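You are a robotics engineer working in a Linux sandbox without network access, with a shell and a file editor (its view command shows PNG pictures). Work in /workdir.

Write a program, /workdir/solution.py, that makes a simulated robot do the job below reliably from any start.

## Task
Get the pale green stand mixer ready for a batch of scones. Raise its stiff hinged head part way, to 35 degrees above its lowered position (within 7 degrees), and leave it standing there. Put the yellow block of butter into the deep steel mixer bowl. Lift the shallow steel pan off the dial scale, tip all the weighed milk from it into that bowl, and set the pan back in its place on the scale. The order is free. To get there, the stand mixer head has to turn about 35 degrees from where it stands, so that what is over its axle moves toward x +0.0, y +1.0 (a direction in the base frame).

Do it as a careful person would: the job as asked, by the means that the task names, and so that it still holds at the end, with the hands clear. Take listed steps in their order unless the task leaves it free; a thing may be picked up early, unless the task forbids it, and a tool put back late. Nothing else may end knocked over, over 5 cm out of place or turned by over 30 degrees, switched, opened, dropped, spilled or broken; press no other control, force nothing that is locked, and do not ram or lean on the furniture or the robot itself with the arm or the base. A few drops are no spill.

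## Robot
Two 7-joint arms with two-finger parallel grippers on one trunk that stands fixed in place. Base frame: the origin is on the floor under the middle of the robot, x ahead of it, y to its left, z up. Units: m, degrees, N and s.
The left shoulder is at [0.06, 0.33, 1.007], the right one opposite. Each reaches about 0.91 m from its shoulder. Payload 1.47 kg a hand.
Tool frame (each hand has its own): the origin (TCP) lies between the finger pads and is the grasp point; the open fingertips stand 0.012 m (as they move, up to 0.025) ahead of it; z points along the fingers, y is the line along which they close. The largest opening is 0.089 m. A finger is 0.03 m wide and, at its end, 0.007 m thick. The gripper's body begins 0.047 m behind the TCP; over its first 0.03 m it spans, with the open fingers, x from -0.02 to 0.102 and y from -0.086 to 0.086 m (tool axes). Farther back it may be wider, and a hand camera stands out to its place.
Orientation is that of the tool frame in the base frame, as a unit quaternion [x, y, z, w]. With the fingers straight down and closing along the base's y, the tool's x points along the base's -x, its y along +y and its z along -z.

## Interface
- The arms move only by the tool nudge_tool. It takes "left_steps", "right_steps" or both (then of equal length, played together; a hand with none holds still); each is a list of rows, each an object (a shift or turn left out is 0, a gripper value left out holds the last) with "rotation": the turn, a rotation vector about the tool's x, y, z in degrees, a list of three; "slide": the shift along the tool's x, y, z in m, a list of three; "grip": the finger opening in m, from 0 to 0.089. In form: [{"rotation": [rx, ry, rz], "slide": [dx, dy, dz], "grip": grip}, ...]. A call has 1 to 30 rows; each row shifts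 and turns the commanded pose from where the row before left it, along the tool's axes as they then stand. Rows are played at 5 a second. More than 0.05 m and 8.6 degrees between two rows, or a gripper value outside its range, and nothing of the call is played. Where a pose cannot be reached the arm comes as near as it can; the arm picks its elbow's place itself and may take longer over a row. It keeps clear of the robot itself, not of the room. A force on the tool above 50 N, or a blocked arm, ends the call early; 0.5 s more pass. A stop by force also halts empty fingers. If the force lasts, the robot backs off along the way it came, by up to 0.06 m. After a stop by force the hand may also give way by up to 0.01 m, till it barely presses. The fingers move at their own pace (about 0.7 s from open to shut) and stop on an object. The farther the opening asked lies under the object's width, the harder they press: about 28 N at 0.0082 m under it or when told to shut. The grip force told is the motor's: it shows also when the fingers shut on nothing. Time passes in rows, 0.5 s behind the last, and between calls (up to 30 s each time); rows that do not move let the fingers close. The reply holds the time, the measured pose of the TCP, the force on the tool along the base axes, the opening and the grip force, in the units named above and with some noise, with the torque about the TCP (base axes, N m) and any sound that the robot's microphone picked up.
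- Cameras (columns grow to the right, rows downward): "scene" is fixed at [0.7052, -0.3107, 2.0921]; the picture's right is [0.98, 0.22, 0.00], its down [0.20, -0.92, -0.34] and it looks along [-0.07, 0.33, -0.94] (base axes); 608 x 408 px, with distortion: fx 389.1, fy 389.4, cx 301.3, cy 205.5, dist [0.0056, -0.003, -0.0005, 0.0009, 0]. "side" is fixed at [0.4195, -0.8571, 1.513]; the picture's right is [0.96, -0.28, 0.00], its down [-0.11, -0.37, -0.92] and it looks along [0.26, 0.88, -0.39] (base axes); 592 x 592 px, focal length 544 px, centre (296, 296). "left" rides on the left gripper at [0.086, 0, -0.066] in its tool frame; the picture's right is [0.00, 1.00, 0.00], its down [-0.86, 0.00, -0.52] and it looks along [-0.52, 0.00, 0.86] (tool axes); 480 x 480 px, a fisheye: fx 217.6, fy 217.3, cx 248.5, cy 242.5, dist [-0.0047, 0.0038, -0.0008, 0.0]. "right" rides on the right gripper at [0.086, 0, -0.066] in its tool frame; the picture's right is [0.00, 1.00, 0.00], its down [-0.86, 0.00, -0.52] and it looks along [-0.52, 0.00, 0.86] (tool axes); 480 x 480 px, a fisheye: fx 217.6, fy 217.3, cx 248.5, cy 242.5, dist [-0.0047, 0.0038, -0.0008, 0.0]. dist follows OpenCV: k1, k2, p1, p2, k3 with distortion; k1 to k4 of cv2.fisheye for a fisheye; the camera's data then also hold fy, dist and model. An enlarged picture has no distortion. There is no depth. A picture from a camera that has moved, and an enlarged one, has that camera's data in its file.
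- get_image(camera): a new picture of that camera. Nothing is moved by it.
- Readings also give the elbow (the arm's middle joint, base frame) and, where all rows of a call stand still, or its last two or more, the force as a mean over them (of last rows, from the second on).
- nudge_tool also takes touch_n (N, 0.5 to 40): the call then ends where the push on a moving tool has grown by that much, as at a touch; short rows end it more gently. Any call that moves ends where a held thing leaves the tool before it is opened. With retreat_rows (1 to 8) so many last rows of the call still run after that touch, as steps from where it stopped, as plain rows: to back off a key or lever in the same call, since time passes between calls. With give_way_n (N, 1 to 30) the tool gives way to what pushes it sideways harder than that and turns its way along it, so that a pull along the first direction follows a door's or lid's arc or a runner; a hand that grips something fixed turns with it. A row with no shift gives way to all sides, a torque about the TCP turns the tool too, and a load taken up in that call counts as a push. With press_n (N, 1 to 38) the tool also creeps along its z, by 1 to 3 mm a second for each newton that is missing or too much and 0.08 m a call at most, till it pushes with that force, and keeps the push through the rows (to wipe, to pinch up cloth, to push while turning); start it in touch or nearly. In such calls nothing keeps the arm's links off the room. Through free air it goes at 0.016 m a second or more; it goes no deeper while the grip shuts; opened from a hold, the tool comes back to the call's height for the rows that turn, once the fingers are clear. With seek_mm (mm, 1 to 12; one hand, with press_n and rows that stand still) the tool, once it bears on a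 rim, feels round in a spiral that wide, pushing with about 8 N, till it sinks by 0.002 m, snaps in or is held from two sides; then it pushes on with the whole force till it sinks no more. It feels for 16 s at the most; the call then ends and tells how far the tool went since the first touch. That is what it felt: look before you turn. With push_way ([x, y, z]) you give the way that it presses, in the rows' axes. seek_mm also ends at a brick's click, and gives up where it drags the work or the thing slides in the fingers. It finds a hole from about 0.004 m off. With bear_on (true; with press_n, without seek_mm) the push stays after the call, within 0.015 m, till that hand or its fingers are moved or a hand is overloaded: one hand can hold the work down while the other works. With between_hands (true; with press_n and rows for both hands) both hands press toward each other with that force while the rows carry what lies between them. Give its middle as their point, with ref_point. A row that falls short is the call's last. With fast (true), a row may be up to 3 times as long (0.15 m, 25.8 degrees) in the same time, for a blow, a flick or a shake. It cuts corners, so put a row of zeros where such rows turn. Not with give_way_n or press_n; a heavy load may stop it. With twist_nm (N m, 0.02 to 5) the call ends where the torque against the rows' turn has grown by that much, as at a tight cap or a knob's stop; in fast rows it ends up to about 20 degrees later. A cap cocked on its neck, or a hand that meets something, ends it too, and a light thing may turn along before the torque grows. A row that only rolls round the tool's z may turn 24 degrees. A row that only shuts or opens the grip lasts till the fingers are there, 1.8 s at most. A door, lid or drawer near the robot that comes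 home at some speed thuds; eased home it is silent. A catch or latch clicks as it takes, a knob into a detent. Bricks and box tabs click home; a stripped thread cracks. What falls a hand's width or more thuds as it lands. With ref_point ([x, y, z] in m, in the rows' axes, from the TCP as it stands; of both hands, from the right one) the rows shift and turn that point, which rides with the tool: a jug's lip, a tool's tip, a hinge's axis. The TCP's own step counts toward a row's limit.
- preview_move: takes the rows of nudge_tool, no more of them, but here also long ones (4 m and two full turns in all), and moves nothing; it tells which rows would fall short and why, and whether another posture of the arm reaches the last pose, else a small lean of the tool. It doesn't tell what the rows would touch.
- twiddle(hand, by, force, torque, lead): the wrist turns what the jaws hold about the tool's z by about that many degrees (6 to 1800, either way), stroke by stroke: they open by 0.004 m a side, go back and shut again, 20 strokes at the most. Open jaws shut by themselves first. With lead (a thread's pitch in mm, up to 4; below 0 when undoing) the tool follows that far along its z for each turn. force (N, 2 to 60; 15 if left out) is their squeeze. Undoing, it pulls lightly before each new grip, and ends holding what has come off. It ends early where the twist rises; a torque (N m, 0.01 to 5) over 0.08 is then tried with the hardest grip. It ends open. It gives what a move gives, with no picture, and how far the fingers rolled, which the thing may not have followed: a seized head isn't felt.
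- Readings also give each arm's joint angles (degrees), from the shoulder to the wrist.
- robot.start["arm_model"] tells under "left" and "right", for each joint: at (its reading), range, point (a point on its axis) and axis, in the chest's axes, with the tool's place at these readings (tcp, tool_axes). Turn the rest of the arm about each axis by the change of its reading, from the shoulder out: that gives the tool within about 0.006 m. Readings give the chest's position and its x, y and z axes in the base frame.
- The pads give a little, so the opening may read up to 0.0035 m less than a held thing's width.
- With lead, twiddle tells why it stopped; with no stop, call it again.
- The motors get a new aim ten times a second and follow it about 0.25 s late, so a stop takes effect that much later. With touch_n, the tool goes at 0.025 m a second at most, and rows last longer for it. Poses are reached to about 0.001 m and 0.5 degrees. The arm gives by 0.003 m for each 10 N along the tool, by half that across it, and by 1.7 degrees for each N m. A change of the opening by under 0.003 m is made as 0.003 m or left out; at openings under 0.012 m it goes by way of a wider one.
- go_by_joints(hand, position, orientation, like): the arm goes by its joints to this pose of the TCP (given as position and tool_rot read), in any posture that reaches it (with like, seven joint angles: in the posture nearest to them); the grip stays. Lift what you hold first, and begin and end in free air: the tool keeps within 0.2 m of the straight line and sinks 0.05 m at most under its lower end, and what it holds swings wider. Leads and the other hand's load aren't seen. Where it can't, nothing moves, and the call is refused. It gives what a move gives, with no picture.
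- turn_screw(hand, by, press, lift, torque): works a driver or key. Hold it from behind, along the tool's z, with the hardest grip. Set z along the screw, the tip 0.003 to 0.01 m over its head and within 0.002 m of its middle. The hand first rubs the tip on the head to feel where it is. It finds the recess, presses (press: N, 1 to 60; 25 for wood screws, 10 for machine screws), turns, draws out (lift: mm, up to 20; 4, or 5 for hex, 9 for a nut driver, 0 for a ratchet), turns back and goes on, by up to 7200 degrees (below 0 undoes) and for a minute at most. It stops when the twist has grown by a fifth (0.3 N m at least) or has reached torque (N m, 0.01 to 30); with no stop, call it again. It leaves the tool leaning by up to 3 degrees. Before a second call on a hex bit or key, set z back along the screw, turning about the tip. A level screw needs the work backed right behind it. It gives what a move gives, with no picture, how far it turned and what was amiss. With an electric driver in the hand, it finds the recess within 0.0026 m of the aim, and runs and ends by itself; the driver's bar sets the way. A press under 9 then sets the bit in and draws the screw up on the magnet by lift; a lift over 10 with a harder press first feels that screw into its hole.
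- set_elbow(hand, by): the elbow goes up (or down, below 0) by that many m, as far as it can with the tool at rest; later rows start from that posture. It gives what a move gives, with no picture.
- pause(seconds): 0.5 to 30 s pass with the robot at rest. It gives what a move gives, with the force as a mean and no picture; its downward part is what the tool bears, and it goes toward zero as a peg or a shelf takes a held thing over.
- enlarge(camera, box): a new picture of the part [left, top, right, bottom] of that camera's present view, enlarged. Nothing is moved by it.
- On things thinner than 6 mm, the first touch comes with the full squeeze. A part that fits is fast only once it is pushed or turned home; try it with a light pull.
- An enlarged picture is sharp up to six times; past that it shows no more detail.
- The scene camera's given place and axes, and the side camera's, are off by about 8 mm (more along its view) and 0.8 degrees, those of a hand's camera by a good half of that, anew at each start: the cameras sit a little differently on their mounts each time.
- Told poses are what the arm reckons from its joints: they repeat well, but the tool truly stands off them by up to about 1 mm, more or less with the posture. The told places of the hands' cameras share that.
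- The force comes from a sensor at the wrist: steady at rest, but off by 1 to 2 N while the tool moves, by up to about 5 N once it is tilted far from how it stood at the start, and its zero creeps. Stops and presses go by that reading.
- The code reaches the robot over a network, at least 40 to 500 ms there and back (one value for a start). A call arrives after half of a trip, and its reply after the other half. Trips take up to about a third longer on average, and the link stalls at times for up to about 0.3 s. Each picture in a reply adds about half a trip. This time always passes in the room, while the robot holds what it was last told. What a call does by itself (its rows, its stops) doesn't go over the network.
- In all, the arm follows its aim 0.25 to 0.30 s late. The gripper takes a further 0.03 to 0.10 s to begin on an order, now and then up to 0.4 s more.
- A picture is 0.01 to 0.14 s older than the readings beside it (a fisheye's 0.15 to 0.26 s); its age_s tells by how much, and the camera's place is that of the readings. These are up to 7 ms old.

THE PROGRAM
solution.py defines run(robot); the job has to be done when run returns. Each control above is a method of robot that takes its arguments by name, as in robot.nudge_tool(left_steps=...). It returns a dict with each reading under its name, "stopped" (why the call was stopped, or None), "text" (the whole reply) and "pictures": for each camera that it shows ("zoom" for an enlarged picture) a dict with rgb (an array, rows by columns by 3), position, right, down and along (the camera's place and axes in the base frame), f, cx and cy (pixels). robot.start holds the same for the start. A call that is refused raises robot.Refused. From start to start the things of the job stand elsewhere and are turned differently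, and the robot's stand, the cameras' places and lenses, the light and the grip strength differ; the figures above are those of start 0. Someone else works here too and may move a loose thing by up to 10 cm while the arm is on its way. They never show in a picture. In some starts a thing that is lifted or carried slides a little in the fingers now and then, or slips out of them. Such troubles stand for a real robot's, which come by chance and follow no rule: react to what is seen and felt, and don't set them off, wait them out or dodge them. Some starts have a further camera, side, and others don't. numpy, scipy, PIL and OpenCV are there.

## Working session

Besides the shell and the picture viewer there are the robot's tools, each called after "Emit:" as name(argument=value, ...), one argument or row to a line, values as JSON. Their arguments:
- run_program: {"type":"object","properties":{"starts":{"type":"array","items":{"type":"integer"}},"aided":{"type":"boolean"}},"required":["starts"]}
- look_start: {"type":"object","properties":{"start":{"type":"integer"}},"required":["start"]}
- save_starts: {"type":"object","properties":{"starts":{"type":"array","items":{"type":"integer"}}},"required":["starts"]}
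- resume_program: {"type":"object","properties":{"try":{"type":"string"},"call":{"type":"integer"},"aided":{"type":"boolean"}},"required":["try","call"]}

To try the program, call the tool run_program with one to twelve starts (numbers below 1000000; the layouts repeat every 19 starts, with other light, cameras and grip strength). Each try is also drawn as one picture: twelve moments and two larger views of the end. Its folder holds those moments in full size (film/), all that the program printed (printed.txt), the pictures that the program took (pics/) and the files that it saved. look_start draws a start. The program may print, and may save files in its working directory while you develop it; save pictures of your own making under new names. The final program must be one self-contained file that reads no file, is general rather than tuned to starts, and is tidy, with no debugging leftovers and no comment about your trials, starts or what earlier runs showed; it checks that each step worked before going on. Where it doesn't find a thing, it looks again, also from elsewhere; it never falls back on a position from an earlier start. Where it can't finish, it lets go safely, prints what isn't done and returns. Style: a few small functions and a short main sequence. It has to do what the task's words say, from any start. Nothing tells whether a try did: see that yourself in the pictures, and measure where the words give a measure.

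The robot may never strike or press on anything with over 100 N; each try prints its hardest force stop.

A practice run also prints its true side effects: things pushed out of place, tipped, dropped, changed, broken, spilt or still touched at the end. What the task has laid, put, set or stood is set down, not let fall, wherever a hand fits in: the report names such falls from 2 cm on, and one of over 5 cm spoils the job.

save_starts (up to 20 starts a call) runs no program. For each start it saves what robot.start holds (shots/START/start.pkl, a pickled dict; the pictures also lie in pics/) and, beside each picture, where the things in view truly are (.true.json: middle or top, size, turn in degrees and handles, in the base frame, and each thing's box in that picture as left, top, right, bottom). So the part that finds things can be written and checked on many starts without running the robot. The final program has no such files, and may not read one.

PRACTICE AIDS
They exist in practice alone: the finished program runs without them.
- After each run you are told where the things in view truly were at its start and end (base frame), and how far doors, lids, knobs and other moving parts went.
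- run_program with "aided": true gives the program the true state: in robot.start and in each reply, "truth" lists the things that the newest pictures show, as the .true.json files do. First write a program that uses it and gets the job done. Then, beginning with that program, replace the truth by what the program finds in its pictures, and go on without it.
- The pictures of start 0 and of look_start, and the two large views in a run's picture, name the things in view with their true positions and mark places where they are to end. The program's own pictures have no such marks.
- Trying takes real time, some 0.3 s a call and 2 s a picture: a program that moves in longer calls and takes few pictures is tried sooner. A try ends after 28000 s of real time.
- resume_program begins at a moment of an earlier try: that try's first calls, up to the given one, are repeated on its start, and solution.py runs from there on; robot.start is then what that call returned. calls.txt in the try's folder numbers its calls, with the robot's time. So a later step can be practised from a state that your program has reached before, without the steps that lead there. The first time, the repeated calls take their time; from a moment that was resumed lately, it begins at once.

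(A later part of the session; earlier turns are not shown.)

View /workdir/runs/047_start127/film.png

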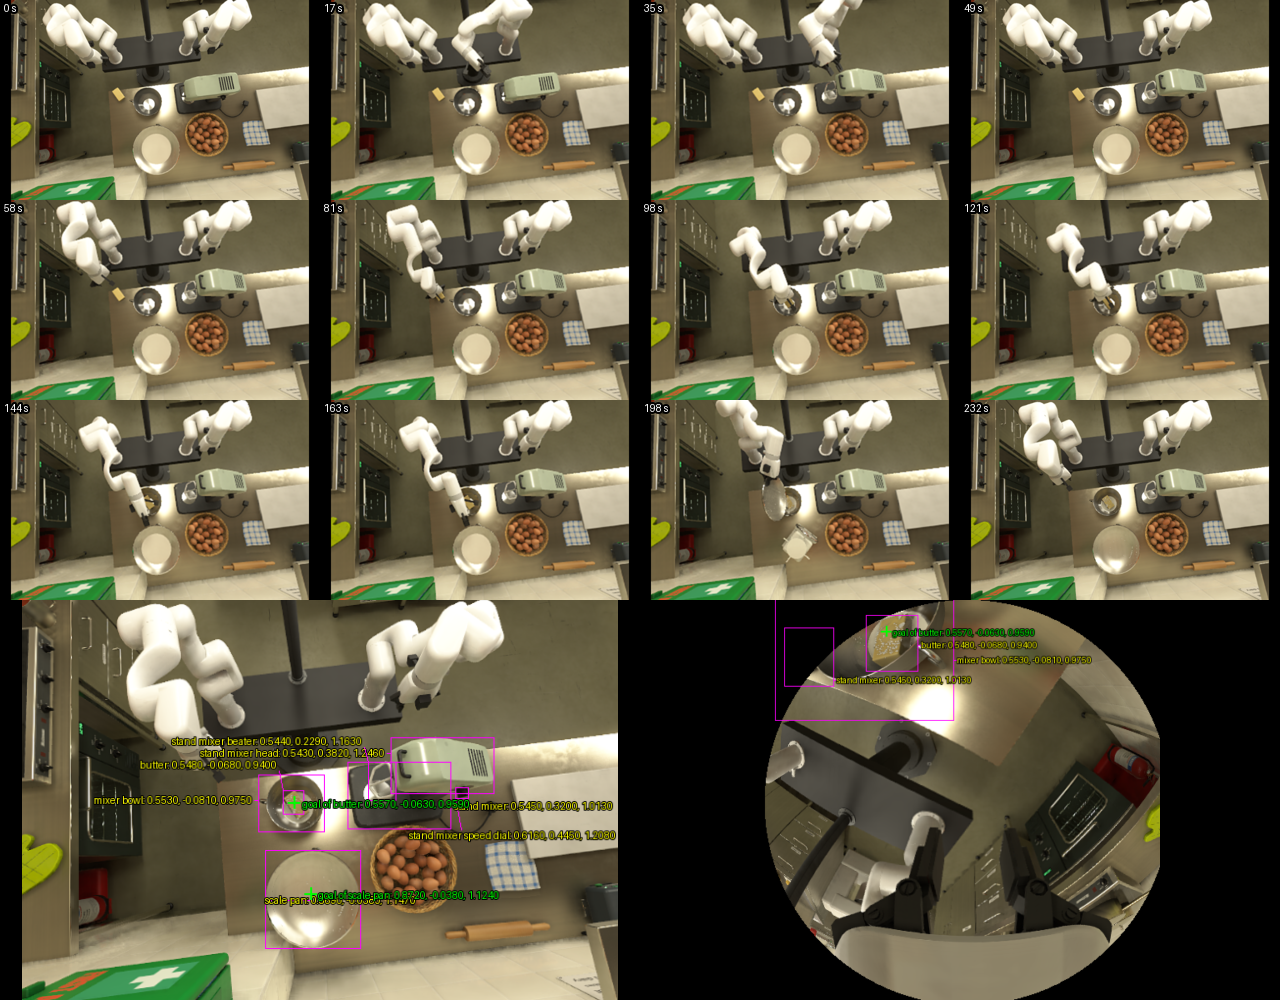

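```bash
cd /workdir && cp dev/sol.py solution.py && md5sum solution.py
```

```text
e025a79c22b7e234a034adf8b5196cbd  solution.py
```

Emit:
run_program(
  starts=[136,137,138,139,140,141,142,143,144,145,146,147],
)

```text
start 136: the program ran to its end; ended at 244 s after 105 calls; force stops 0; side effects: none; picture: runs/048_start136/film.png
truly, at the start (base frame, m): stand mixer head middle [0.544, 0.38, 1.186], turned to -0.0 degrees (shut 0.0, open 50.0); butter middle [0.639, -0.271, 0.918], turned -6.0 degrees; mixer bowl middle [0.537, 0.043, 0.975], turned 173.0 degrees; scale pan middle [0.872, 0.012, 1.147], turned -180.0 degrees; stand mixer beater middle [0.545, 0.3, 1.032], turned to 0.0 degrees (shut 0.0, open 180.0); stand mixer speed dial middle [0.617, 0.455, 1.189], turned to 0.0 degrees (shut 0.0, open 120.0); stand mixer middle [0.545, 0.37, 1.013], turned 0.0 degrees
truly, at the end (base frame, m): stand mixer head middle [0.543, 0.432, 1.247], turned to 34.1 degrees (shut 0.0, open 50.0); butter middle [0.546, 0.035, 0.937], turned 37.0 degrees; mixer bowl middle [0.537, 0.043, 0.975], turned 173.0 degrees; scale pan middle [0.871, 0.011, 1.147], turned 180.0 degrees; stand mixer beater middle [0.544, 0.279, 1.164], turned to 0.0 degrees (shut 0.0, open 180.0); stand mixer speed dial middle [0.616, 0.495, 1.208], turned to 0.0 degrees (shut 0.0, open 120.0); stand mixer middle [0.545, 0.37, 1.013], turned 0.0 degrees
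truly, parts that move: stand mixer head turns from 0 (shut) to 50 (open) degrees: -0 at the start, -0 to 34.1 on the way, 34.1 at the end; stand mixer beater turns from 0 (shut) to 180 (open) degrees: 0 at the start, 0 to 0 on the way, 0 at the end; stand mixer speed dial turns from 0 (shut) to 120 (open) degrees: 0 at the start, 0 to 0 on the way, 0 at the end; dial scale needle turns from -60 (shut) to 380 (open) degrees: 9 at the start, -15.9 to 27.9 on the way, -0 at the end; dial scale cradle slides from -2 (shut) to 16 (open) mm: 0.4 at the start, -0.7 to 1.2 on the way, -0 at the end

start 137: the program ran to its end; ended at 263 s after 110 calls; force stops 0; side effects: none; picture: runs/048_start137/film.png
truly, at the start (base frame, m): stand mixer head middle [0.544, 0.33, 1.186], turned to -0.0 degrees (shut 0.0, open 50.0); butter middle [0.722, -0.304, 0.918], turned 39.0 degrees; mixer bowl middle [0.519, -0.027, 0.975], turned -44.0 degrees; scale pan middle [0.872, -0.038, 1.147], turned -180.0 degrees; stand mixer speed dial middle [0.617, 0.405, 1.189], turned to 0.0 degrees (shut 0.0, open 120.0); stand mixer beater middle [0.545, 0.25, 1.032], turned to 0.0 degrees (shut 0.0, open 180.0); stand mixer middle [0.545, 0.32, 1.013], turned 0.0 degrees
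truly, at the end (base frame, m): stand mixer head middle [0.543, 0.382, 1.247], turned to 34.2 degrees (shut 0.0, open 50.0); butter middle [0.497, -0.021, 0.937], turned 34.0 degrees; mixer bowl middle [0.519, -0.027, 0.975], turned -44.0 degrees; scale pan middle [0.87, -0.04, 1.147], turned 179.0 degrees; stand mixer beater middle [0.544, 0.229, 1.165], turned to 0.0 degrees (shut 0.0, open 180.0); stand mixer speed dial middle [0.616, 0.445, 1.208], turned to 0.0 degrees (shut 0.0, open 120.0); stand mixer middle [0.545, 0.32, 1.013], turned 0.0 degrees
truly, parts that move: stand mixer head turns from 0 (shut) to 50 (open) degrees: -0 at the start, -0 to 34.2 on the way, 34.2 at the end; stand mixer speed dial turns from 0 (shut) to 120 (open) degrees: 0 at the start, 0 to 0 on the way, 0 at the end; stand mixer beater turns from 0 (shut) to 180 (open) degrees: 0 at the start, 0 to 0 on the way, 0 at the end; dial scale needle turns from -60 (shut) to 380 (open) degrees: 9 at the start, -16 to 31.8 on the way, 0 at the end; dial scale cradle slides from -2 (shut) to 16 (open) mm: 0.4 at the start, -0.7 to 1.3 on the way, 0 at the end

start 138: the program ran to its end; ended at 223 s after 93 calls; force stops 0; side effects: none; picture: runs/048_start138/film.png
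truly, at the start (base frame, m): stand mixer head middle [0.544, 0.33, 1.186], turned to -0.0 degrees (shut 0.0, open 50.0); butter middle [0.492, -0.323, 0.918], turned 10.0 degrees; mixer bowl middle [0.583, -0.061, 0.975], turned 88.0 degrees; scale pan middle [0.872, -0.038, 1.147], turned -180.0 degrees; stand mixer speed dial middle [0.617, 0.405, 1.189], turned to 0.0 degrees (shut 0.0, open 120.0); stand mixer beater middle [0.545, 0.25, 1.032], turned to 0.0 degrees (shut 0.0, open 180.0); stand mixer middle [0.545, 0.32, 1.013], turned 0.0 degrees
truly, at the end (base frame, m): stand mixer head middle [0.543, 0.382, 1.247], turned to 33.9 degrees (shut 0.0, open 50.0); butter middle [0.571, -0.087, 0.938], turned 23.0 degrees; mixer bowl middle [0.582, -0.061, 0.975], turned 88.0 degrees; scale pan middle [0.87, -0.039, 1.147], turned 180.0 degrees; stand mixer beater middle [0.544, 0.229, 1.164], turned to 0.0 degrees (shut 0.0, open 180.0); stand mixer speed dial middle [0.616, 0.445, 1.208], turned to 0.0 degrees (shut 0.0, open 120.0); stand mixer middle [0.545, 0.32, 1.013], turned 0.0 degrees
truly, parts that move: stand mixer head turns from 0 (shut) to 50 (open) degrees: -0 at the start, -0 to 33.9 on the way, 33.9 at the end; stand mixer speed dial turns from 0 (shut) to 120 (open) degrees: 0 at the start, 0 to 0 on the way, 0 at the end; stand mixer beater turns from 0 (shut) to 180 (open) degrees: 0 at the start, 0 to 0 on the way, 0 at the end; dial scale needle turns from -60 (shut) to 380 (open) degrees: 9 at the start, -16 to 17.9 on the way, 0 at the end; dial scale cradle slides from -2 (shut) to 16 (open) mm: 0.4 at the start, -0.7 to 0.7 on the way, 0 at the end

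start 139: the program ran to its end; ended at 230 s after 97 calls; force stops 0; side effects: none; picture: runs/048_start139/film.png
truly, at the start (base frame, m): stand mixer head middle [0.544, 0.33, 1.186], turned to -0.0 degrees (shut 0.0, open 50.0); butter middle [0.661, -0.29, 0.918], turned 147.0 degrees; mixer bowl middle [0.562, -0.07, 0.975], turned 1.0 degrees; scale pan middle [0.872, -0.038, 1.147], turned -180.0 degrees; stand mixer speed dial middle [0.617, 0.405, 1.189], turned to 0.0 degrees (shut 0.0, open 120.0); stand mixer beater middle [0.545, 0.25, 1.032], turned to 0.0 degrees (shut 0.0, open 180.0); stand mixer middle [0.545, 0.32, 1.013], turned 0.0 degrees
truly, at the end (base frame, m): stand mixer head middle [0.543, 0.384, 1.248], turned to 34.8 degrees (shut 0.0, open 50.0); butter middle [0.534, -0.077, 0.937], turned -152.0 degrees; mixer bowl middle [0.562, -0.07, 0.975], turned 1.0 degrees; scale pan middle [0.87, -0.039, 1.147], turned 180.0 degrees; stand mixer beater middle [0.544, 0.229, 1.167], turned to 0.0 degrees (shut 0.0, open 180.0); stand mixer speed dial middle [0.616, 0.446, 1.208], turned to 0.0 degrees (shut 0.0, open 120.0); stand mixer middle [0.545, 0.32, 1.013], turned 0.0 degrees
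truly, parts that move: stand mixer head turns from 0 (shut) to 50 (open) degrees: -0 at the start, -0 to 34.8 on the way, 34.8 at the end; stand mixer speed dial turns from 0 (shut) to 120 (open) degrees: 0 at the start, 0 to 0 on the way, 0 at the end; stand mixer beater turns from 0 (shut) to 180 (open) degrees: 0 at the start, 0 to 0 on the way, 0 at the end; dial scale needle turns from -60 (shut) to 380 (open) degrees: 9 at the start, -16 to 26.9 on the way, -0 at the end; dial scale cradle slides from -2 (shut) to 16 (open) mm: 0.4 at the start, -0.7 to 1.1 on the way, -0 at the end

start 140: the program ran to its end; ended at 253 s after 105 calls; force stops 0; side effects: none; picture: runs/048_start140/film.png
truly, at the start (base frame, m): stand mixer head middle [0.544, 0.38, 1.186], turned to -0.0 degrees (shut 0.0, open 50.0); butter middle [0.445, -0.27, 0.918], turned 70.0 degrees; mixer bowl middle [0.534, -0.013, 0.975], turned 8.0 degrees; scale pan middle [0.872, 0.012, 1.147], turned -180.0 degrees; stand mixer beater middle [0.545, 0.3, 1.032], turned to 0.0 degrees (shut 0.0, open 180.0); stand mixer speed dial middle [0.617, 0.455, 1.189], turned to 0.0 degrees (shut 0.0, open 120.0); stand mixer middle [0.545, 0.37, 1.013], turned 0.0 degrees
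truly, at the end (base frame, m): stand mixer head middle [0.543, 0.432, 1.247], turned to 34.1 degrees (shut 0.0, open 50.0); butter middle [0.507, -0.022, 0.937], turned 35.0 degrees; mixer bowl middle [0.534, -0.013, 0.975], turned 9.0 degrees; scale pan middle [0.871, 0.012, 1.147], turned 180.0 degrees; stand mixer beater middle [0.544, 0.279, 1.164], turned to 0.0 degrees (shut 0.0, open 180.0); stand mixer speed dial middle [0.616, 0.495, 1.208], turned to 0.0 degrees (shut 0.0, open 120.0); stand mixer middle [0.545, 0.37, 1.013], turned 0.0 degrees
truly, parts that move: stand mixer head turns from 0 (shut) to 50 (open) degrees: -0 at the start, -0 to 34.1 on the way, 34.1 at the end; stand mixer beater turns from 0 (shut) to 180 (open) degrees: 0 at the start, 0 to 0 on the way, 0 at the end; stand mixer speed dial turns from 0 (shut) to 120 (open) degrees: 0 at the start, 0 to 0 on the way, 0 at the end; dial scale needle turns from -60 (shut) to 380 (open) degrees: 9 at the start, -15.9 to 28.5 on the way, -0 at the end; dial scale cradle slides from -2 (shut) to 16 (open) mm: 0.4 at the start, -0.7 to 1.2 on the way, -0 at the end

start 141: the program ran to its end; ended at 346 s after 137 calls; force stops 0; side effects: none; picture: runs/048_start141/film.png
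truly, at the start (base frame, m): stand mixer head middle [0.544, 0.28, 1.186], turned to -0.0 degrees (shut 0.0, open 50.0); butter middle [0.718, -0.283, 0.918], turned -101.0 degrees; mixer bowl middle [0.524, -0.136, 0.975], turned 87.0 degrees; scale pan middle [0.872, -0.088, 1.147], turned -180.0 degrees; stand mixer speed dial middle [0.617, 0.355, 1.189], turned to 0.0 degrees (shut 0.0, open 120.0); stand mixer beater middle [0.545, 0.2, 1.032], turned to 0.0 degrees (shut 0.0, open 180.0); stand mixer middle [0.545, 0.27, 1.013], turned 0.0 degrees
truly, at the end (base frame, m): stand mixer head middle [0.543, 0.333, 1.247], turned to 34.6 degrees (shut 0.0, open 50.0); butter middle [0.513, -0.156, 0.94], turned 21.0 degrees; mixer bowl middle [0.523, -0.136, 0.975], turned 87.0 degrees; scale pan middle [0.87, -0.088, 1.147], turned -180.0 degrees; stand mixer beater middle [0.544, 0.179, 1.166], turned to 0.0 degrees (shut 0.0, open 180.0); stand mixer speed dial middle [0.616, 0.396, 1.208], turned to 0.0 degrees (shut 0.0, open 120.0); stand mixer middle [0.545, 0.27, 1.013], turned 0.0 degrees
truly, parts that move: stand mixer head turns from 0 (shut) to 50 (open) degrees: -0 at the start, -0 to 34.6 on the way, 34.6 at the end; stand mixer speed dial turns from 0 (shut) to 120 (open) degrees: 0 at the start, 0 to 0 on the way, 0 at the end; stand mixer beater turns from 0 (shut) to 180 (open) degrees: 0 at the start, 0 to 0 on the way, 0 at the end; dial scale needle turns from -60 (shut) to 380 (open) degrees: 9 at the start, -16 to 27.2 on the way, -0 at the end; dial scale cradle slides from -2 (shut) to 16 (open) mm: 0.4 at the start, -0.7 to 1.1 on the way, -0 at the end

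start 142: the program ran to its end; ended at 254 s after 108 calls; force stops 0; side effects: none; picture: runs/048_start142/film.png
truly, at the start (base frame, m): stand mixer head middle [0.544, 0.33, 1.186], turned to -0.0 degrees (shut 0.0, open 50.0); butter middle [0.571, -0.317, 0.918], turned 83.0 degrees; mixer bowl middle [0.539, -0.064, 0.975], turned -46.0 degrees; scale pan middle [0.872, -0.038, 1.147], turned -180.0 degrees; stand mixer speed dial middle [0.617, 0.405, 1.189], turned to 0.0 degrees (shut 0.0, open 120.0); stand mixer beater middle [0.545, 0.25, 1.032], turned to 0.0 degrees (shut 0.0, open 180.0); stand mixer middle [0.545, 0.32, 1.013], turned 0.0 degrees
truly, at the end (base frame, m): stand mixer head middle [0.543, 0.384, 1.248], turned to 35.0 degrees (shut 0.0, open 50.0); butter middle [0.517, -0.056, 0.937], turned 32.0 degrees; mixer bowl middle [0.539, -0.064, 0.975], turned -46.0 degrees; scale pan middle [0.869, -0.037, 1.147], turned -179.0 degrees; stand mixer beater middle [0.544, 0.229, 1.168], turned to 0.0 degrees (shut 0.0, open 180.0); stand mixer speed dial middle [0.616, 0.446, 1.208], turned to 0.0 degrees (shut 0.0, open 120.0); stand mixer middle [0.545, 0.32, 1.013], turned 0.0 degrees
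truly, parts that move: stand mixer head turns from 0 (shut) to 50 (open) degrees: -0 at the start, -0 to 35 on the way, 35 at the end; stand mixer speed dial turns from 0 (shut) to 120 (open) degrees: 0 at the start, 0 to 0 on the way, 0 at the end; stand mixer beater turns from 0 (shut) to 180 (open) degrees: 0 at the start, 0 to 0 on the way, 0 at the end; dial scale needle turns from -60 (shut) to 380 (open) degrees: 9 at the start, -16 to 28.6 on the way, -0 at the end; dial scale cradle slides from -2 (shut) to 16 (open) mm: 0.4 at the start, -0.7 to 1.2 on the way, -0 at the end; first aid box door turns from 0 (shut) to 110 (open) degrees: 0 at the start, 0 to 0 on the way, 0 at the end

start 143: the program ran to its end; ended at 253 s after 110 calls; force stops 0; side effects: none; picture: runs/048_start143/film.png
truly, at the start (base frame, m): stand mixer head middle [0.544, 0.33, 1.186], turned to -0.0 degrees (shut 0.0, open 50.0); butter middle [0.58, -0.283, 0.918], turned -138.0 degrees; mixer bowl middle [0.517, -0.044, 0.975], turned 168.0 degrees; scale pan middle [0.872, -0.038, 1.147], turned -180.0 degrees; stand mixer speed dial middle [0.617, 0.405, 1.189], turned to 0.0 degrees (shut 0.0, open 120.0); stand mixer beater middle [0.545, 0.25, 1.032], turned to 0.0 degrees (shut 0.0, open 180.0); stand mixer middle [0.545, 0.32, 1.013], turned 0.0 degrees
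truly, at the end (base frame, m): stand mixer head middle [0.543, 0.383, 1.247], turned to 34.7 degrees (shut 0.0, open 50.0); butter middle [0.529, -0.052, 0.942], turned -149.0 degrees; mixer bowl middle [0.517, -0.044, 0.975], turned 168.0 degrees; scale pan middle [0.87, -0.038, 1.147], turned -180.0 degrees; stand mixer beater middle [0.544, 0.229, 1.167], turned to 0.0 degrees (shut 0.0, open 180.0); stand mixer speed dial middle [0.616, 0.446, 1.208], turned to 0.0 degrees (shut 0.0, open 120.0); stand mixer middle [0.545, 0.32, 1.013], turned 0.0 degrees
truly, parts that move: stand mixer head turns from 0 (shut) to 50 (open) degrees: -0 at the start, -0 to 34.7 on the way, 34.7 at the end; stand mixer speed dial turns from 0 (shut) to 120 (open) degrees: 0 at the start, 0 to 0 on the way, 0 at the end; stand mixer beater turns from 0 (shut) to 180 (open) degrees: 0 at the start, 0 to 0 on the way, 0 at the end; dial scale needle turns from -60 (shut) to 380 (open) degrees: 9 at the start, -16 to 27.9 on the way, 0 at the end; dial scale cradle slides from -2 (shut) to 16 (open) mm: 0.4 at the start, -0.7 to 1.2 on the way, 0 at the end

start 144: the program ran to its end; ended at 253 s after 111 calls; force stops 0; side effects: none; picture: runs/048_start144/film.png
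truly, at the start (base frame, m): stand mixer head middle [0.831, 0.344, 1.186], turned to -0.0 degrees (shut 0.0, open 50.0); butter middle [0.356, -0.104, 0.918], turned -78.0 degrees; mixer bowl middle [0.538, 0.063, 0.975], turned -91.0 degrees; scale pan middle [0.802, -0.148, 1.147], turned 135.0 degrees
truly, at the end (base frame, m): stand mixer head middle [0.866, 0.381, 1.247], turned to 34.0 degrees (shut 0.0, open 50.0); butter middle [0.53, 0.074, 0.937], turned 40.0 degrees; mixer bowl middle [0.538, 0.063, 0.975], turned -91.0 degrees; scale pan middle [0.8, -0.152, 1.147], turned 133.0 degrees; dial scale cradle middle [0.802, -0.148, 1.12], slid to 0.0 (shut -0.002, open 0.016); dressings box middle [0.648, -0.436, 1.548], turned -135.0 degrees; stand mixer beater middle [0.758, 0.272, 1.164], turned to 0.0 degrees (shut 0.0, open 180.0)
truly, parts that move: stand mixer head turns from 0 (shut) to 50 (open) degrees: -0 at the start, -0 to 34 on the way, 34 at the end; stand mixer beater turns from 0 (shut) to 180 (open) degrees: 0 at the start, 0 to 0 on the way, 0 at the end; stand mixer speed dial turns from 0 (shut) to 120 (open) degrees: 0 at the start, 0 to 0 on the way, 0 at the end; dial scale needle turns from -60 (shut) to 380 (open) degrees: 9 at the start, -16 to 24.1 on the way, 0 at the end; dial scale cradle slides from -2 (shut) to 16 (open) mm: 0.4 at the start, -0.7 to 1 on the way, 0 at the end; first aid box door turns from 0 (shut) to 110 (open) degrees: 0 at the start, 0 to 0 on the way, 0 at the end

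start 145: the program ran to its end; ended at 239 s after 106 calls; force stops 0; side effects: none; picture: runs/048_start145/film.png
truly, at the start (base frame, m): stand mixer head middle [0.544, 0.28, 1.186], turned to -0.0 degrees (shut 0.0, open 50.0); butter middle [0.559, -0.328, 0.918], turned 72.0 degrees; mixer bowl middle [0.535, -0.055, 0.975], turned -176.0 degrees; scale pan middle [0.872, -0.088, 1.147], turned -180.0 degrees; stand mixer speed dial middle [0.617, 0.355, 1.189], turned to 0.0 degrees (shut 0.0, open 120.0); stand mixer beater middle [0.545, 0.2, 1.032], turned to 0.0 degrees (shut 0.0, open 180.0); stand mixer middle [0.545, 0.27, 1.013], turned 0.0 degrees
truly, at the end (base frame, m): stand mixer head middle [0.543, 0.334, 1.248], turned to 35.0 degrees (shut 0.0, open 50.0); butter middle [0.544, -0.059, 0.937], turned 29.0 degrees; mixer bowl middle [0.535, -0.055, 0.975], turned -176.0 degrees; scale pan middle [0.871, -0.089, 1.147], turned 180.0 degrees; stand mixer beater middle [0.544, 0.179, 1.168], turned to 0.0 degrees (shut 0.0, open 180.0); stand mixer speed dial middle [0.616, 0.396, 1.208], turned to 0.0 degrees (shut 0.0, open 120.0); stand mixer middle [0.545, 0.27, 1.013], turned 0.0 degrees
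truly, parts that move: stand mixer head turns from 0 (shut) to 50 (open) degrees: -0 at the start, -0 to 35 on the way, 35 at the end; stand mixer speed dial turns from 0 (shut) to 120 (open) degrees: 0 at the start, 0 to 0 on the way, 0 at the end; stand mixer beater turns from 0 (shut) to 180 (open) degrees: 0 at the start, 0 to 0 on the way, 0 at the end; dial scale needle turns from -60 (shut) to 380 (open) degrees: 9 at the start, -15.9 to 16.1 on the way, 0 at the end; dial scale cradle slides from -2 (shut) to 16 (open) mm: 0.4 at the start, -0.7 to 0.4 on the way, 0 at the end

start 146: the program ran to its end; ended at 213 s after 93 calls; force stops 0; side effects: none; picture: runs/048_start146/film.png
truly, at the start (base frame, m): stand mixer head middle [0.544, 0.33, 1.186], turned to -0.0 degrees (shut 0.0, open 50.0); butter middle [0.454, -0.29, 0.918], turned -150.0 degrees; mixer bowl middle [0.553, -0.081, 0.975], turned -102.0 degrees; scale pan middle [0.872, -0.038, 1.147], turned -180.0 degrees; stand mixer speed dial middle [0.617, 0.405, 1.189], turned to 0.0 degrees (shut 0.0, open 120.0); stand mixer beater middle [0.545, 0.25, 1.032], turned to 0.0 degrees (shut 0.0, open 180.0); stand mixer middle [0.545, 0.32, 1.013], turned 0.0 degrees
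truly, at the end (base frame, m): stand mixer head middle [0.543, 0.383, 1.247], turned to 34.5 degrees (shut 0.0, open 50.0); butter middle [0.548, -0.068, 0.937], turned -152.0 degrees; mixer bowl middle [0.553, -0.081, 0.975], turned -103.0 degrees; scale pan middle [0.869, -0.036, 1.147], turned -180.0 degrees; stand mixer beater middle [0.544, 0.229, 1.166], turned to 0.0 degrees (shut 0.0, open 180.0); stand mixer speed dial middle [0.616, 0.445, 1.208], turned to 0.0 degrees (shut 0.0, open 120.0); stand mixer middle [0.545, 0.32, 1.013], turned 0.0 degrees
truly, parts that move: stand mixer head turns from 0 (shut) to 50 (open) degrees: -0 at the start, -0 to 34.5 on the way, 34.5 at the end; stand mixer speed dial turns from 0 (shut) to 120 (open) degrees: 0 at the start, 0 to 0 on the way, 0 at the end; stand mixer beater turns from 0 (shut) to 180 (open) degrees: 0 at the start, 0 to 0 on the way, 0 at the end; dial scale needle turns from -60 (shut) to 380 (open) degrees: 9 at the start, -15.9 to 17.9 on the way, 0 at the end; dial scale cradle slides from -2 (shut) to 16 (open) mm: 0.4 at the start, -0.7 to 0.7 on the way, 0 at the end

start 147: the program ran to its end; ended at 248 s after 93 calls; force stops 0; side effects: none; picture: runs/048_start147/film.png
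truly, at the start (base frame, m): stand mixer head middle [0.544, 0.33, 1.186], turned to -0.0 degrees (shut 0.0, open 50.0); butter middle [0.456, -0.321, 0.918], turned -115.0 degrees; mixer bowl middle [0.501, -0.064, 0.975], turned -3.0 degrees; scale pan middle [0.872, -0.038, 1.147], turned -180.0 degrees; stand mixer speed dial middle [0.617, 0.405, 1.189], turned to 0.0 degrees (shut 0.0, open 120.0); stand mixer beater middle [0.545, 0.25, 1.032], turned to 0.0 degrees (shut 0.0, open 180.0); stand mixer middle [0.545, 0.32, 1.013], turned 0.0 degrees
truly, at the end (base frame, m): stand mixer head middle [0.543, 0.382, 1.247], turned to 33.9 degrees (shut 0.0, open 50.0); butter middle [0.474, -0.069, 0.937], turned -147.0 degrees; mixer bowl middle [0.501, -0.064, 0.975], turned -3.0 degrees; scale pan middle [0.868, -0.039, 1.147], turned -180.0 degrees; stand mixer beater middle [0.544, 0.229, 1.164], turned to 0.0 degrees (shut 0.0, open 180.0); stand mixer speed dial middle [0.616, 0.445, 1.208], turned to 0.0 degrees (shut 0.0, open 120.0); stand mixer middle [0.545, 0.32, 1.013], turned 0.0 degrees
truly, parts that move: stand mixer head turns from 0 (shut) to 50 (open) degrees: -0 at the start, -0 to 33.9 on the way, 33.9 at the end; stand mixer speed dial turns from 0 (shut) to 120 (open) degrees: 0 at the start, 0 to 0 on the way, 0 at the end; stand mixer beater turns from 0 (shut) to 180 (open) degrees: 0 at the start, 0 to 0 on the way, 0 at the end; dial scale needle turns from -60 (shut) to 380 (open) degrees: 9 at the start, -16 to 28.4 on the way, -0 at the end; dial scale cradle slides from -2 (shut) to 16 (open) mm: 0.4 at the start, 0.4 to 0.4 on the way, 0.4 at the end
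```

```bash
cd /workdir && for d in runs/048_start*; do echo "$d: $(cat $d/printed.txt | head -3)"; done; ls runs/048_start141; cut -c1-170 runs/048_start141/calls.txt | sed -n 20,95p
```

```text
runs/048_start136: 
runs/048_start137: 
runs/048_start138: 
runs/048_start139: 
runs/048_start140: 
runs/048_start141: 
runs/048_start142: 
runs/048_start143: 
runs/048_start144: 
runs/048_start145: 
runs/048_start146: 
runs/048_start147: 
calls.txt
film
film.png
pics
printed.txt
solution.py
20 46.5 s nudge_tool
21 53.3 s nudge_tool
22 55.8 s nudge_tool
23 56.1 s get_image
24 56.9 s get_image
25 57.7 s get_image
26 65.6 s nudge_tool
27 68.0 s nudge_tool
28 69.5 s nudge_tool
29 76.3 s nudge_tool
30 77.9 s nudge_tool
31 79.2 s pause
32 79.5 s get_image
33 87.4 s nudge_tool
34 88.7 s pause
35 89.0 s get_image
36 93.1 s nudge_tool
37 96.8 s nudge_tool
38 103.6 s nudge_tool
39 105.3 s nudge_tool
40 105.6 s get_image
41 106.4 s get_image
42 107.2 s get_image
43 110.3 s nudge_tool
44 111.7 s nudge_tool
45 118.5 s nudge_tool
46 120.6 s nudge_tool
47 121.9 s pause
48 122.2 s get_image
49 129.7 s nudge_tool
50 131.0 s pause
51 131.3 s get_image
52 134.3 s nudge_tool
53 135.6 s pause
54 135.9 s get_image
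55 137.9 s nudge_tool
56 139.5 s nudge_tool
57 140.8 s pause
58 142.9 s nudge_tool
59 145.1 s nudge_tool
60 148.7 s nudge_tool
61 155.8 s nudge_tool
62 157.4 s nudge_tool
63 157.7 s get_image
64 158.6 s get_image
65 159.5 s get_image
66 162.6 s nudge_tool
67 164.4 s nudge_tool
68 171.3 s nudge_tool
69 173.3 s nudge_tool
70 174.6 s pause
71 174.9 s get_image
72 182.4 s nudge_tool
73 183.7 s pause
74 184.1 s get_image
75 187.1 s nudge_tool
76 188.4 s pause
77 188.7 s get_image
78 190.9 s nudge_tool
79 192.6 s nudge_tool
80 193.9 s pause
81 195.9 s nudge_tool
82 199.6 s nudge_tool
83 200.9 s pause
84 201.2 s get_image
85 208.4 s nudge_tool
86 209.6 s nudge_tool
87 211.0 s pause
88 211.3 s get_image
89 215.2 s nudge_tool
90 216.5 s pause
91 216.8 s get_image
92 223.2 s nudge_tool
93 224.8 s nudge_tool
94 228.5 s nudge_tool
95 229.8 s pause
```

View /workdir/runs/048_start141/film.png

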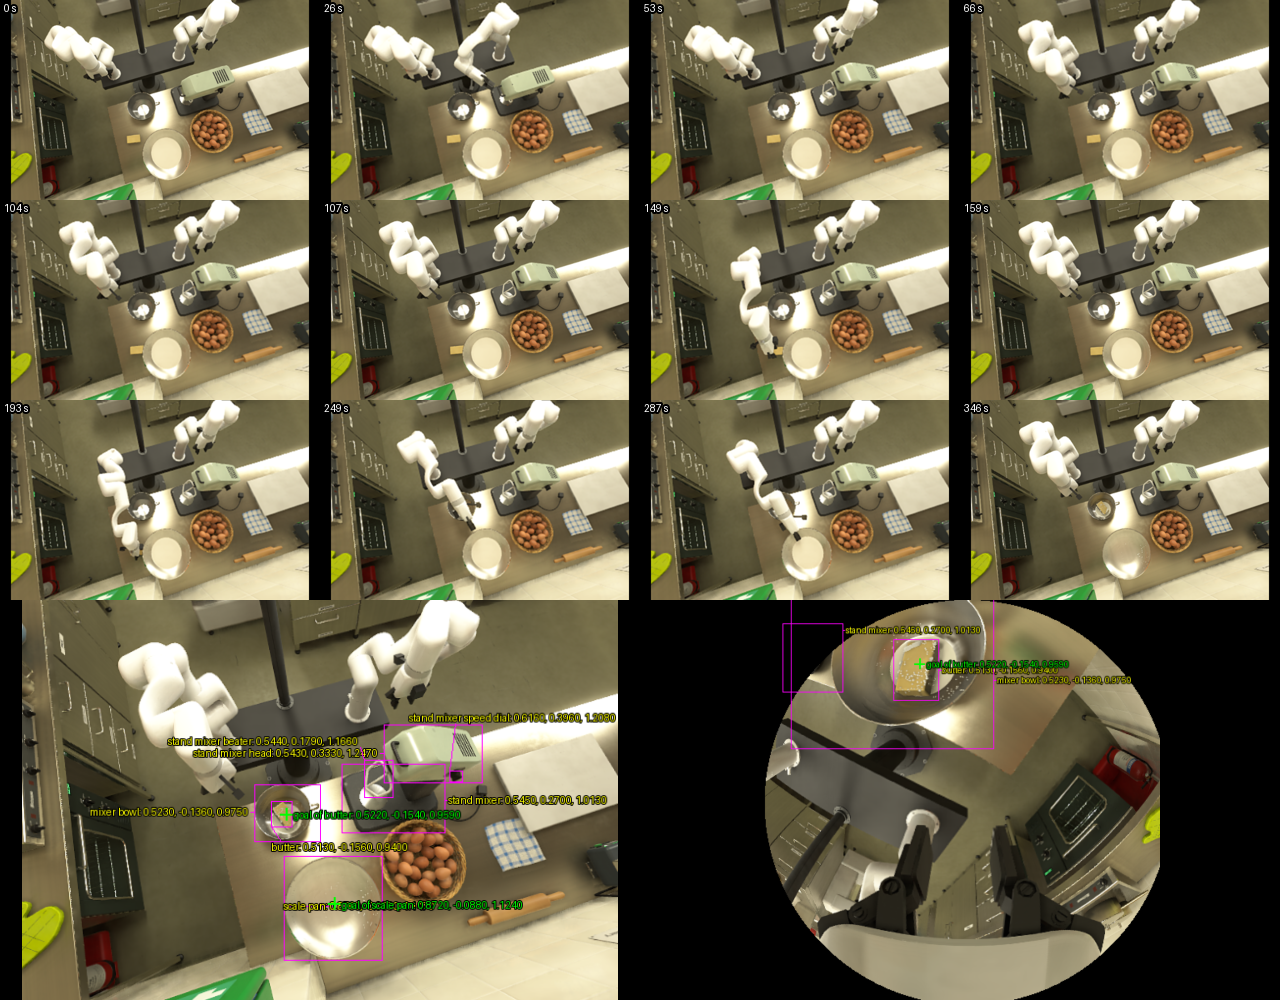

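```bash
cd /workdir && ls runs/048_start141/pics | grep png | tr '\n' ' '; ls runs/048_start141/film; python3 - <<'P'
from PIL import Image, ImageDraw
import glob
W=400
sheet=Image.new('RGB',(4*W,3*300))
for i,s in enumerate(range(136,148)):
    f=sorted(glob.glob(f'runs/048_start{s}/film/*.png'))
    im=Image.open(f'runs/048_start{s}/film.png').convert('RGB').crop((22,600,618,1000)).resize((W,268))
    sheet.paste(im,((i%4)*W,(i//4)*300)); ImageDraw.Draw(sheet).text(((i%4)*W+4,(i//4)*300+272),str(s))
sheet.save('v/ends.png')
P
```

```text
000_left.png 000_right.png 000_scene.png 000_side.png 001_scene.png 010_left.png 013_left.png 024_left.png 029_scene.png 030_scene.png 031_scene.png 040_right.png 044_right.png 051_scene.png 052_scene.png 053_scene.png 060_right.png 064_right.png 067_right.png 079_scene.png 080_scene.png 081_scene.png 088_right.png 092_right.png 095_right.png 103_right.png 108_right.png 111_right.png 117_right.png 119_scene.png 123_right.png 127_right.png 129_scene.png 132_right.png 136_right.png 147_right.png 162_right.png 00_0s.png
01_26s.png
02_53s.png
03_66s.png
04_104s.png
05_107s.png
06_149s.png
07_159s.png
08_193s.png
09_249s.png
10_287s.png
11_346s.png
```

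```bash
cd /workdir && python3 - <<'P'
from PIL import Image, ImageDraw
d='runs/048_start141/'
fs=['pics/044_right.png','pics/064_right.png','pics/067_right.png','film/06_149s.png','pics/092_right.png','pics/095_right.png','pics/103_right.png','pics/117_right.png']
sheet=Image.new('RGB',(1600,800))
for i,f in enumerate(fs):
    im=Image.open(d+f).convert('RGB')
    if 'film' in f: w,h=im.size; im=im.crop((int(w*.3),int(h*.45),int(w*.3)+int(h*.5),int(h*.95)))
    sheet.paste(im.resize((400,400)),((i%4)*400,(i//4)*400)); ImageDraw.Draw(sheet).text(((i%4)*400+4,(i//4)*400+4),f)
sheet.save('v/a.png')
P
```

```text
(no output)
```

View /workdir/v/a.png

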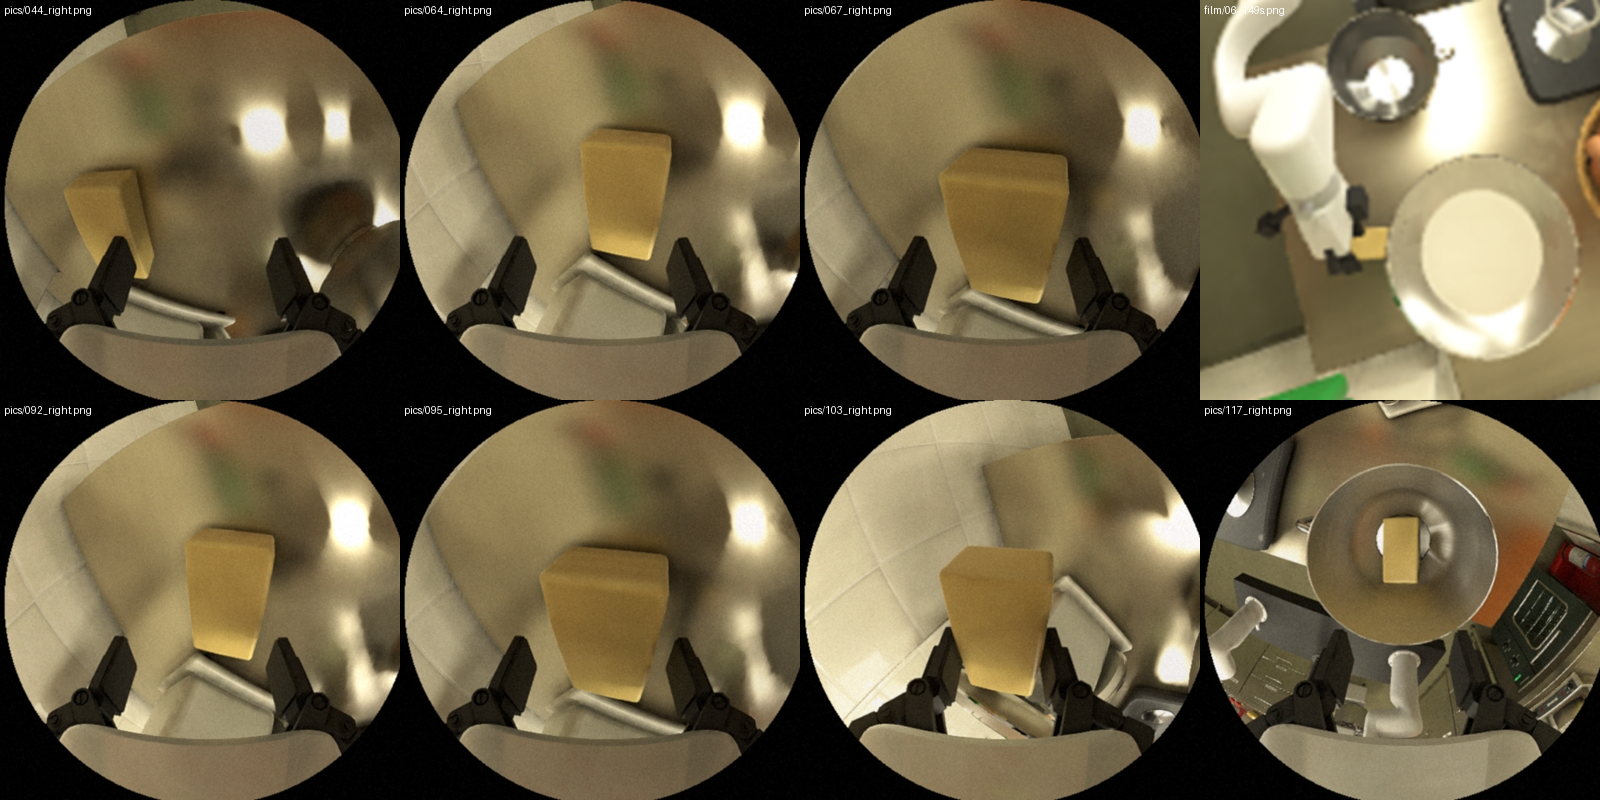

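View /workdir/v/ends.png

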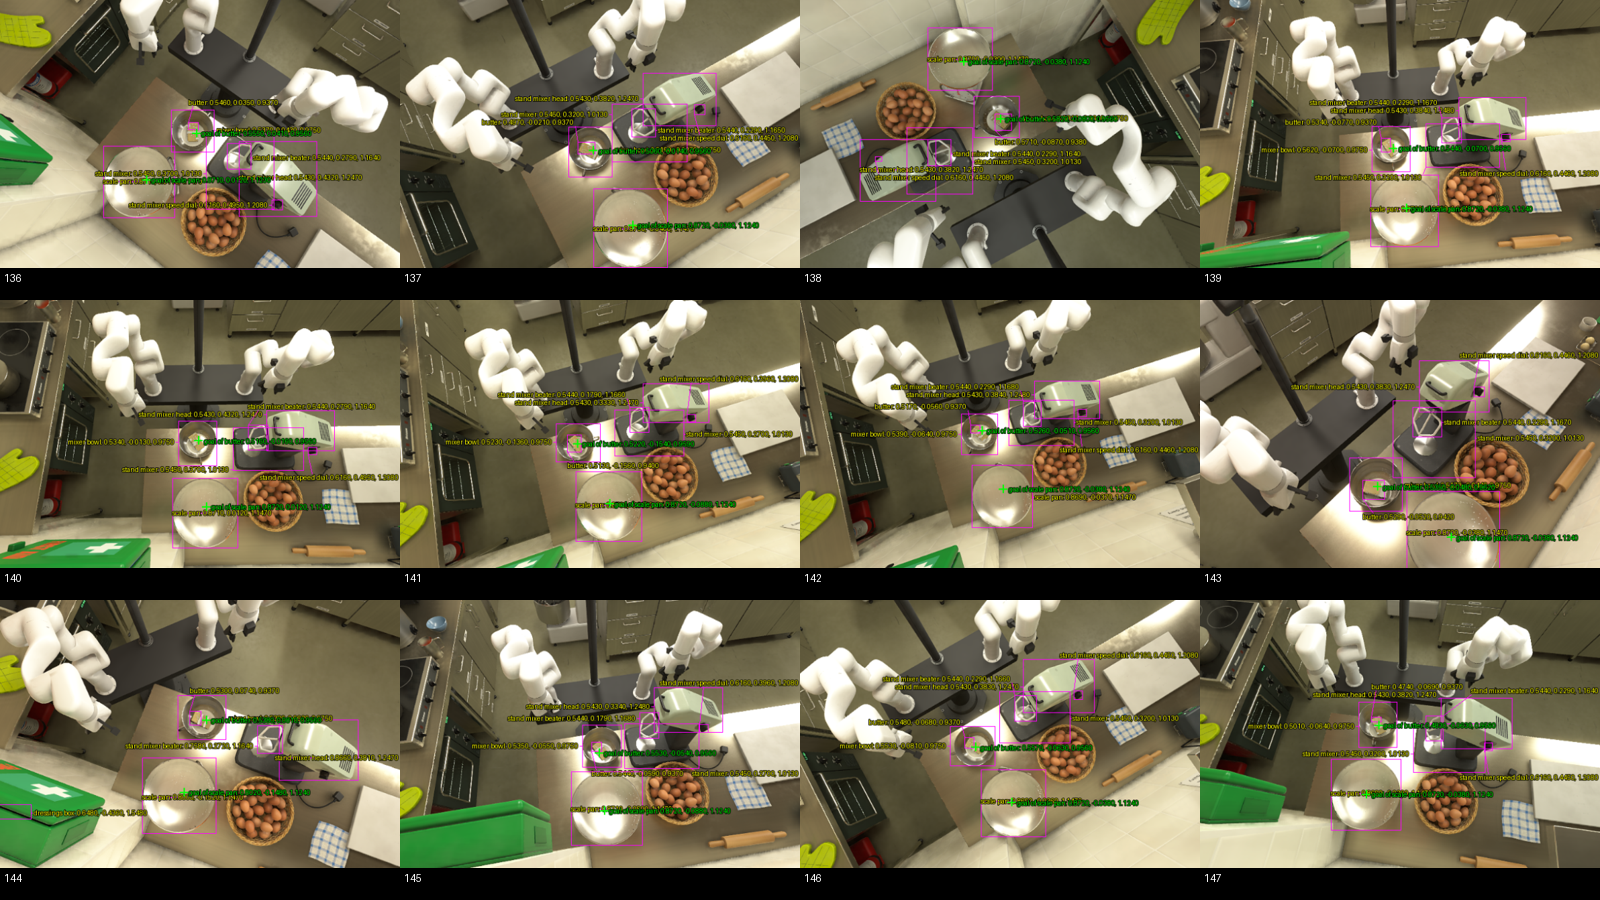

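```bash
cd /workdir && cat > dev/pans.py <<'P'
from PIL import Image, ImageDraw
import glob,sys
ds=sorted(glob.glob(f'runs/{sys.argv[1]}_start*'))
sheet=Image.new('RGB',(1600,400*((len(ds)+3)//4)))
for i,d in enumerate(ds):
    f=sorted(glob.glob(d+'/pics/*_right.png'))[-1]
    sheet.paste(Image.open(f).convert('RGB').resize((400,400)),((i%4)*400,(i//4)*400)); ImageDraw.Draw(sheet).text(((i%4)*400+4,(i//4)*400+4),d[9:])
sheet.save('v/a.png')
P
python3 dev/pans.py 048
```

```text
(no output)
```

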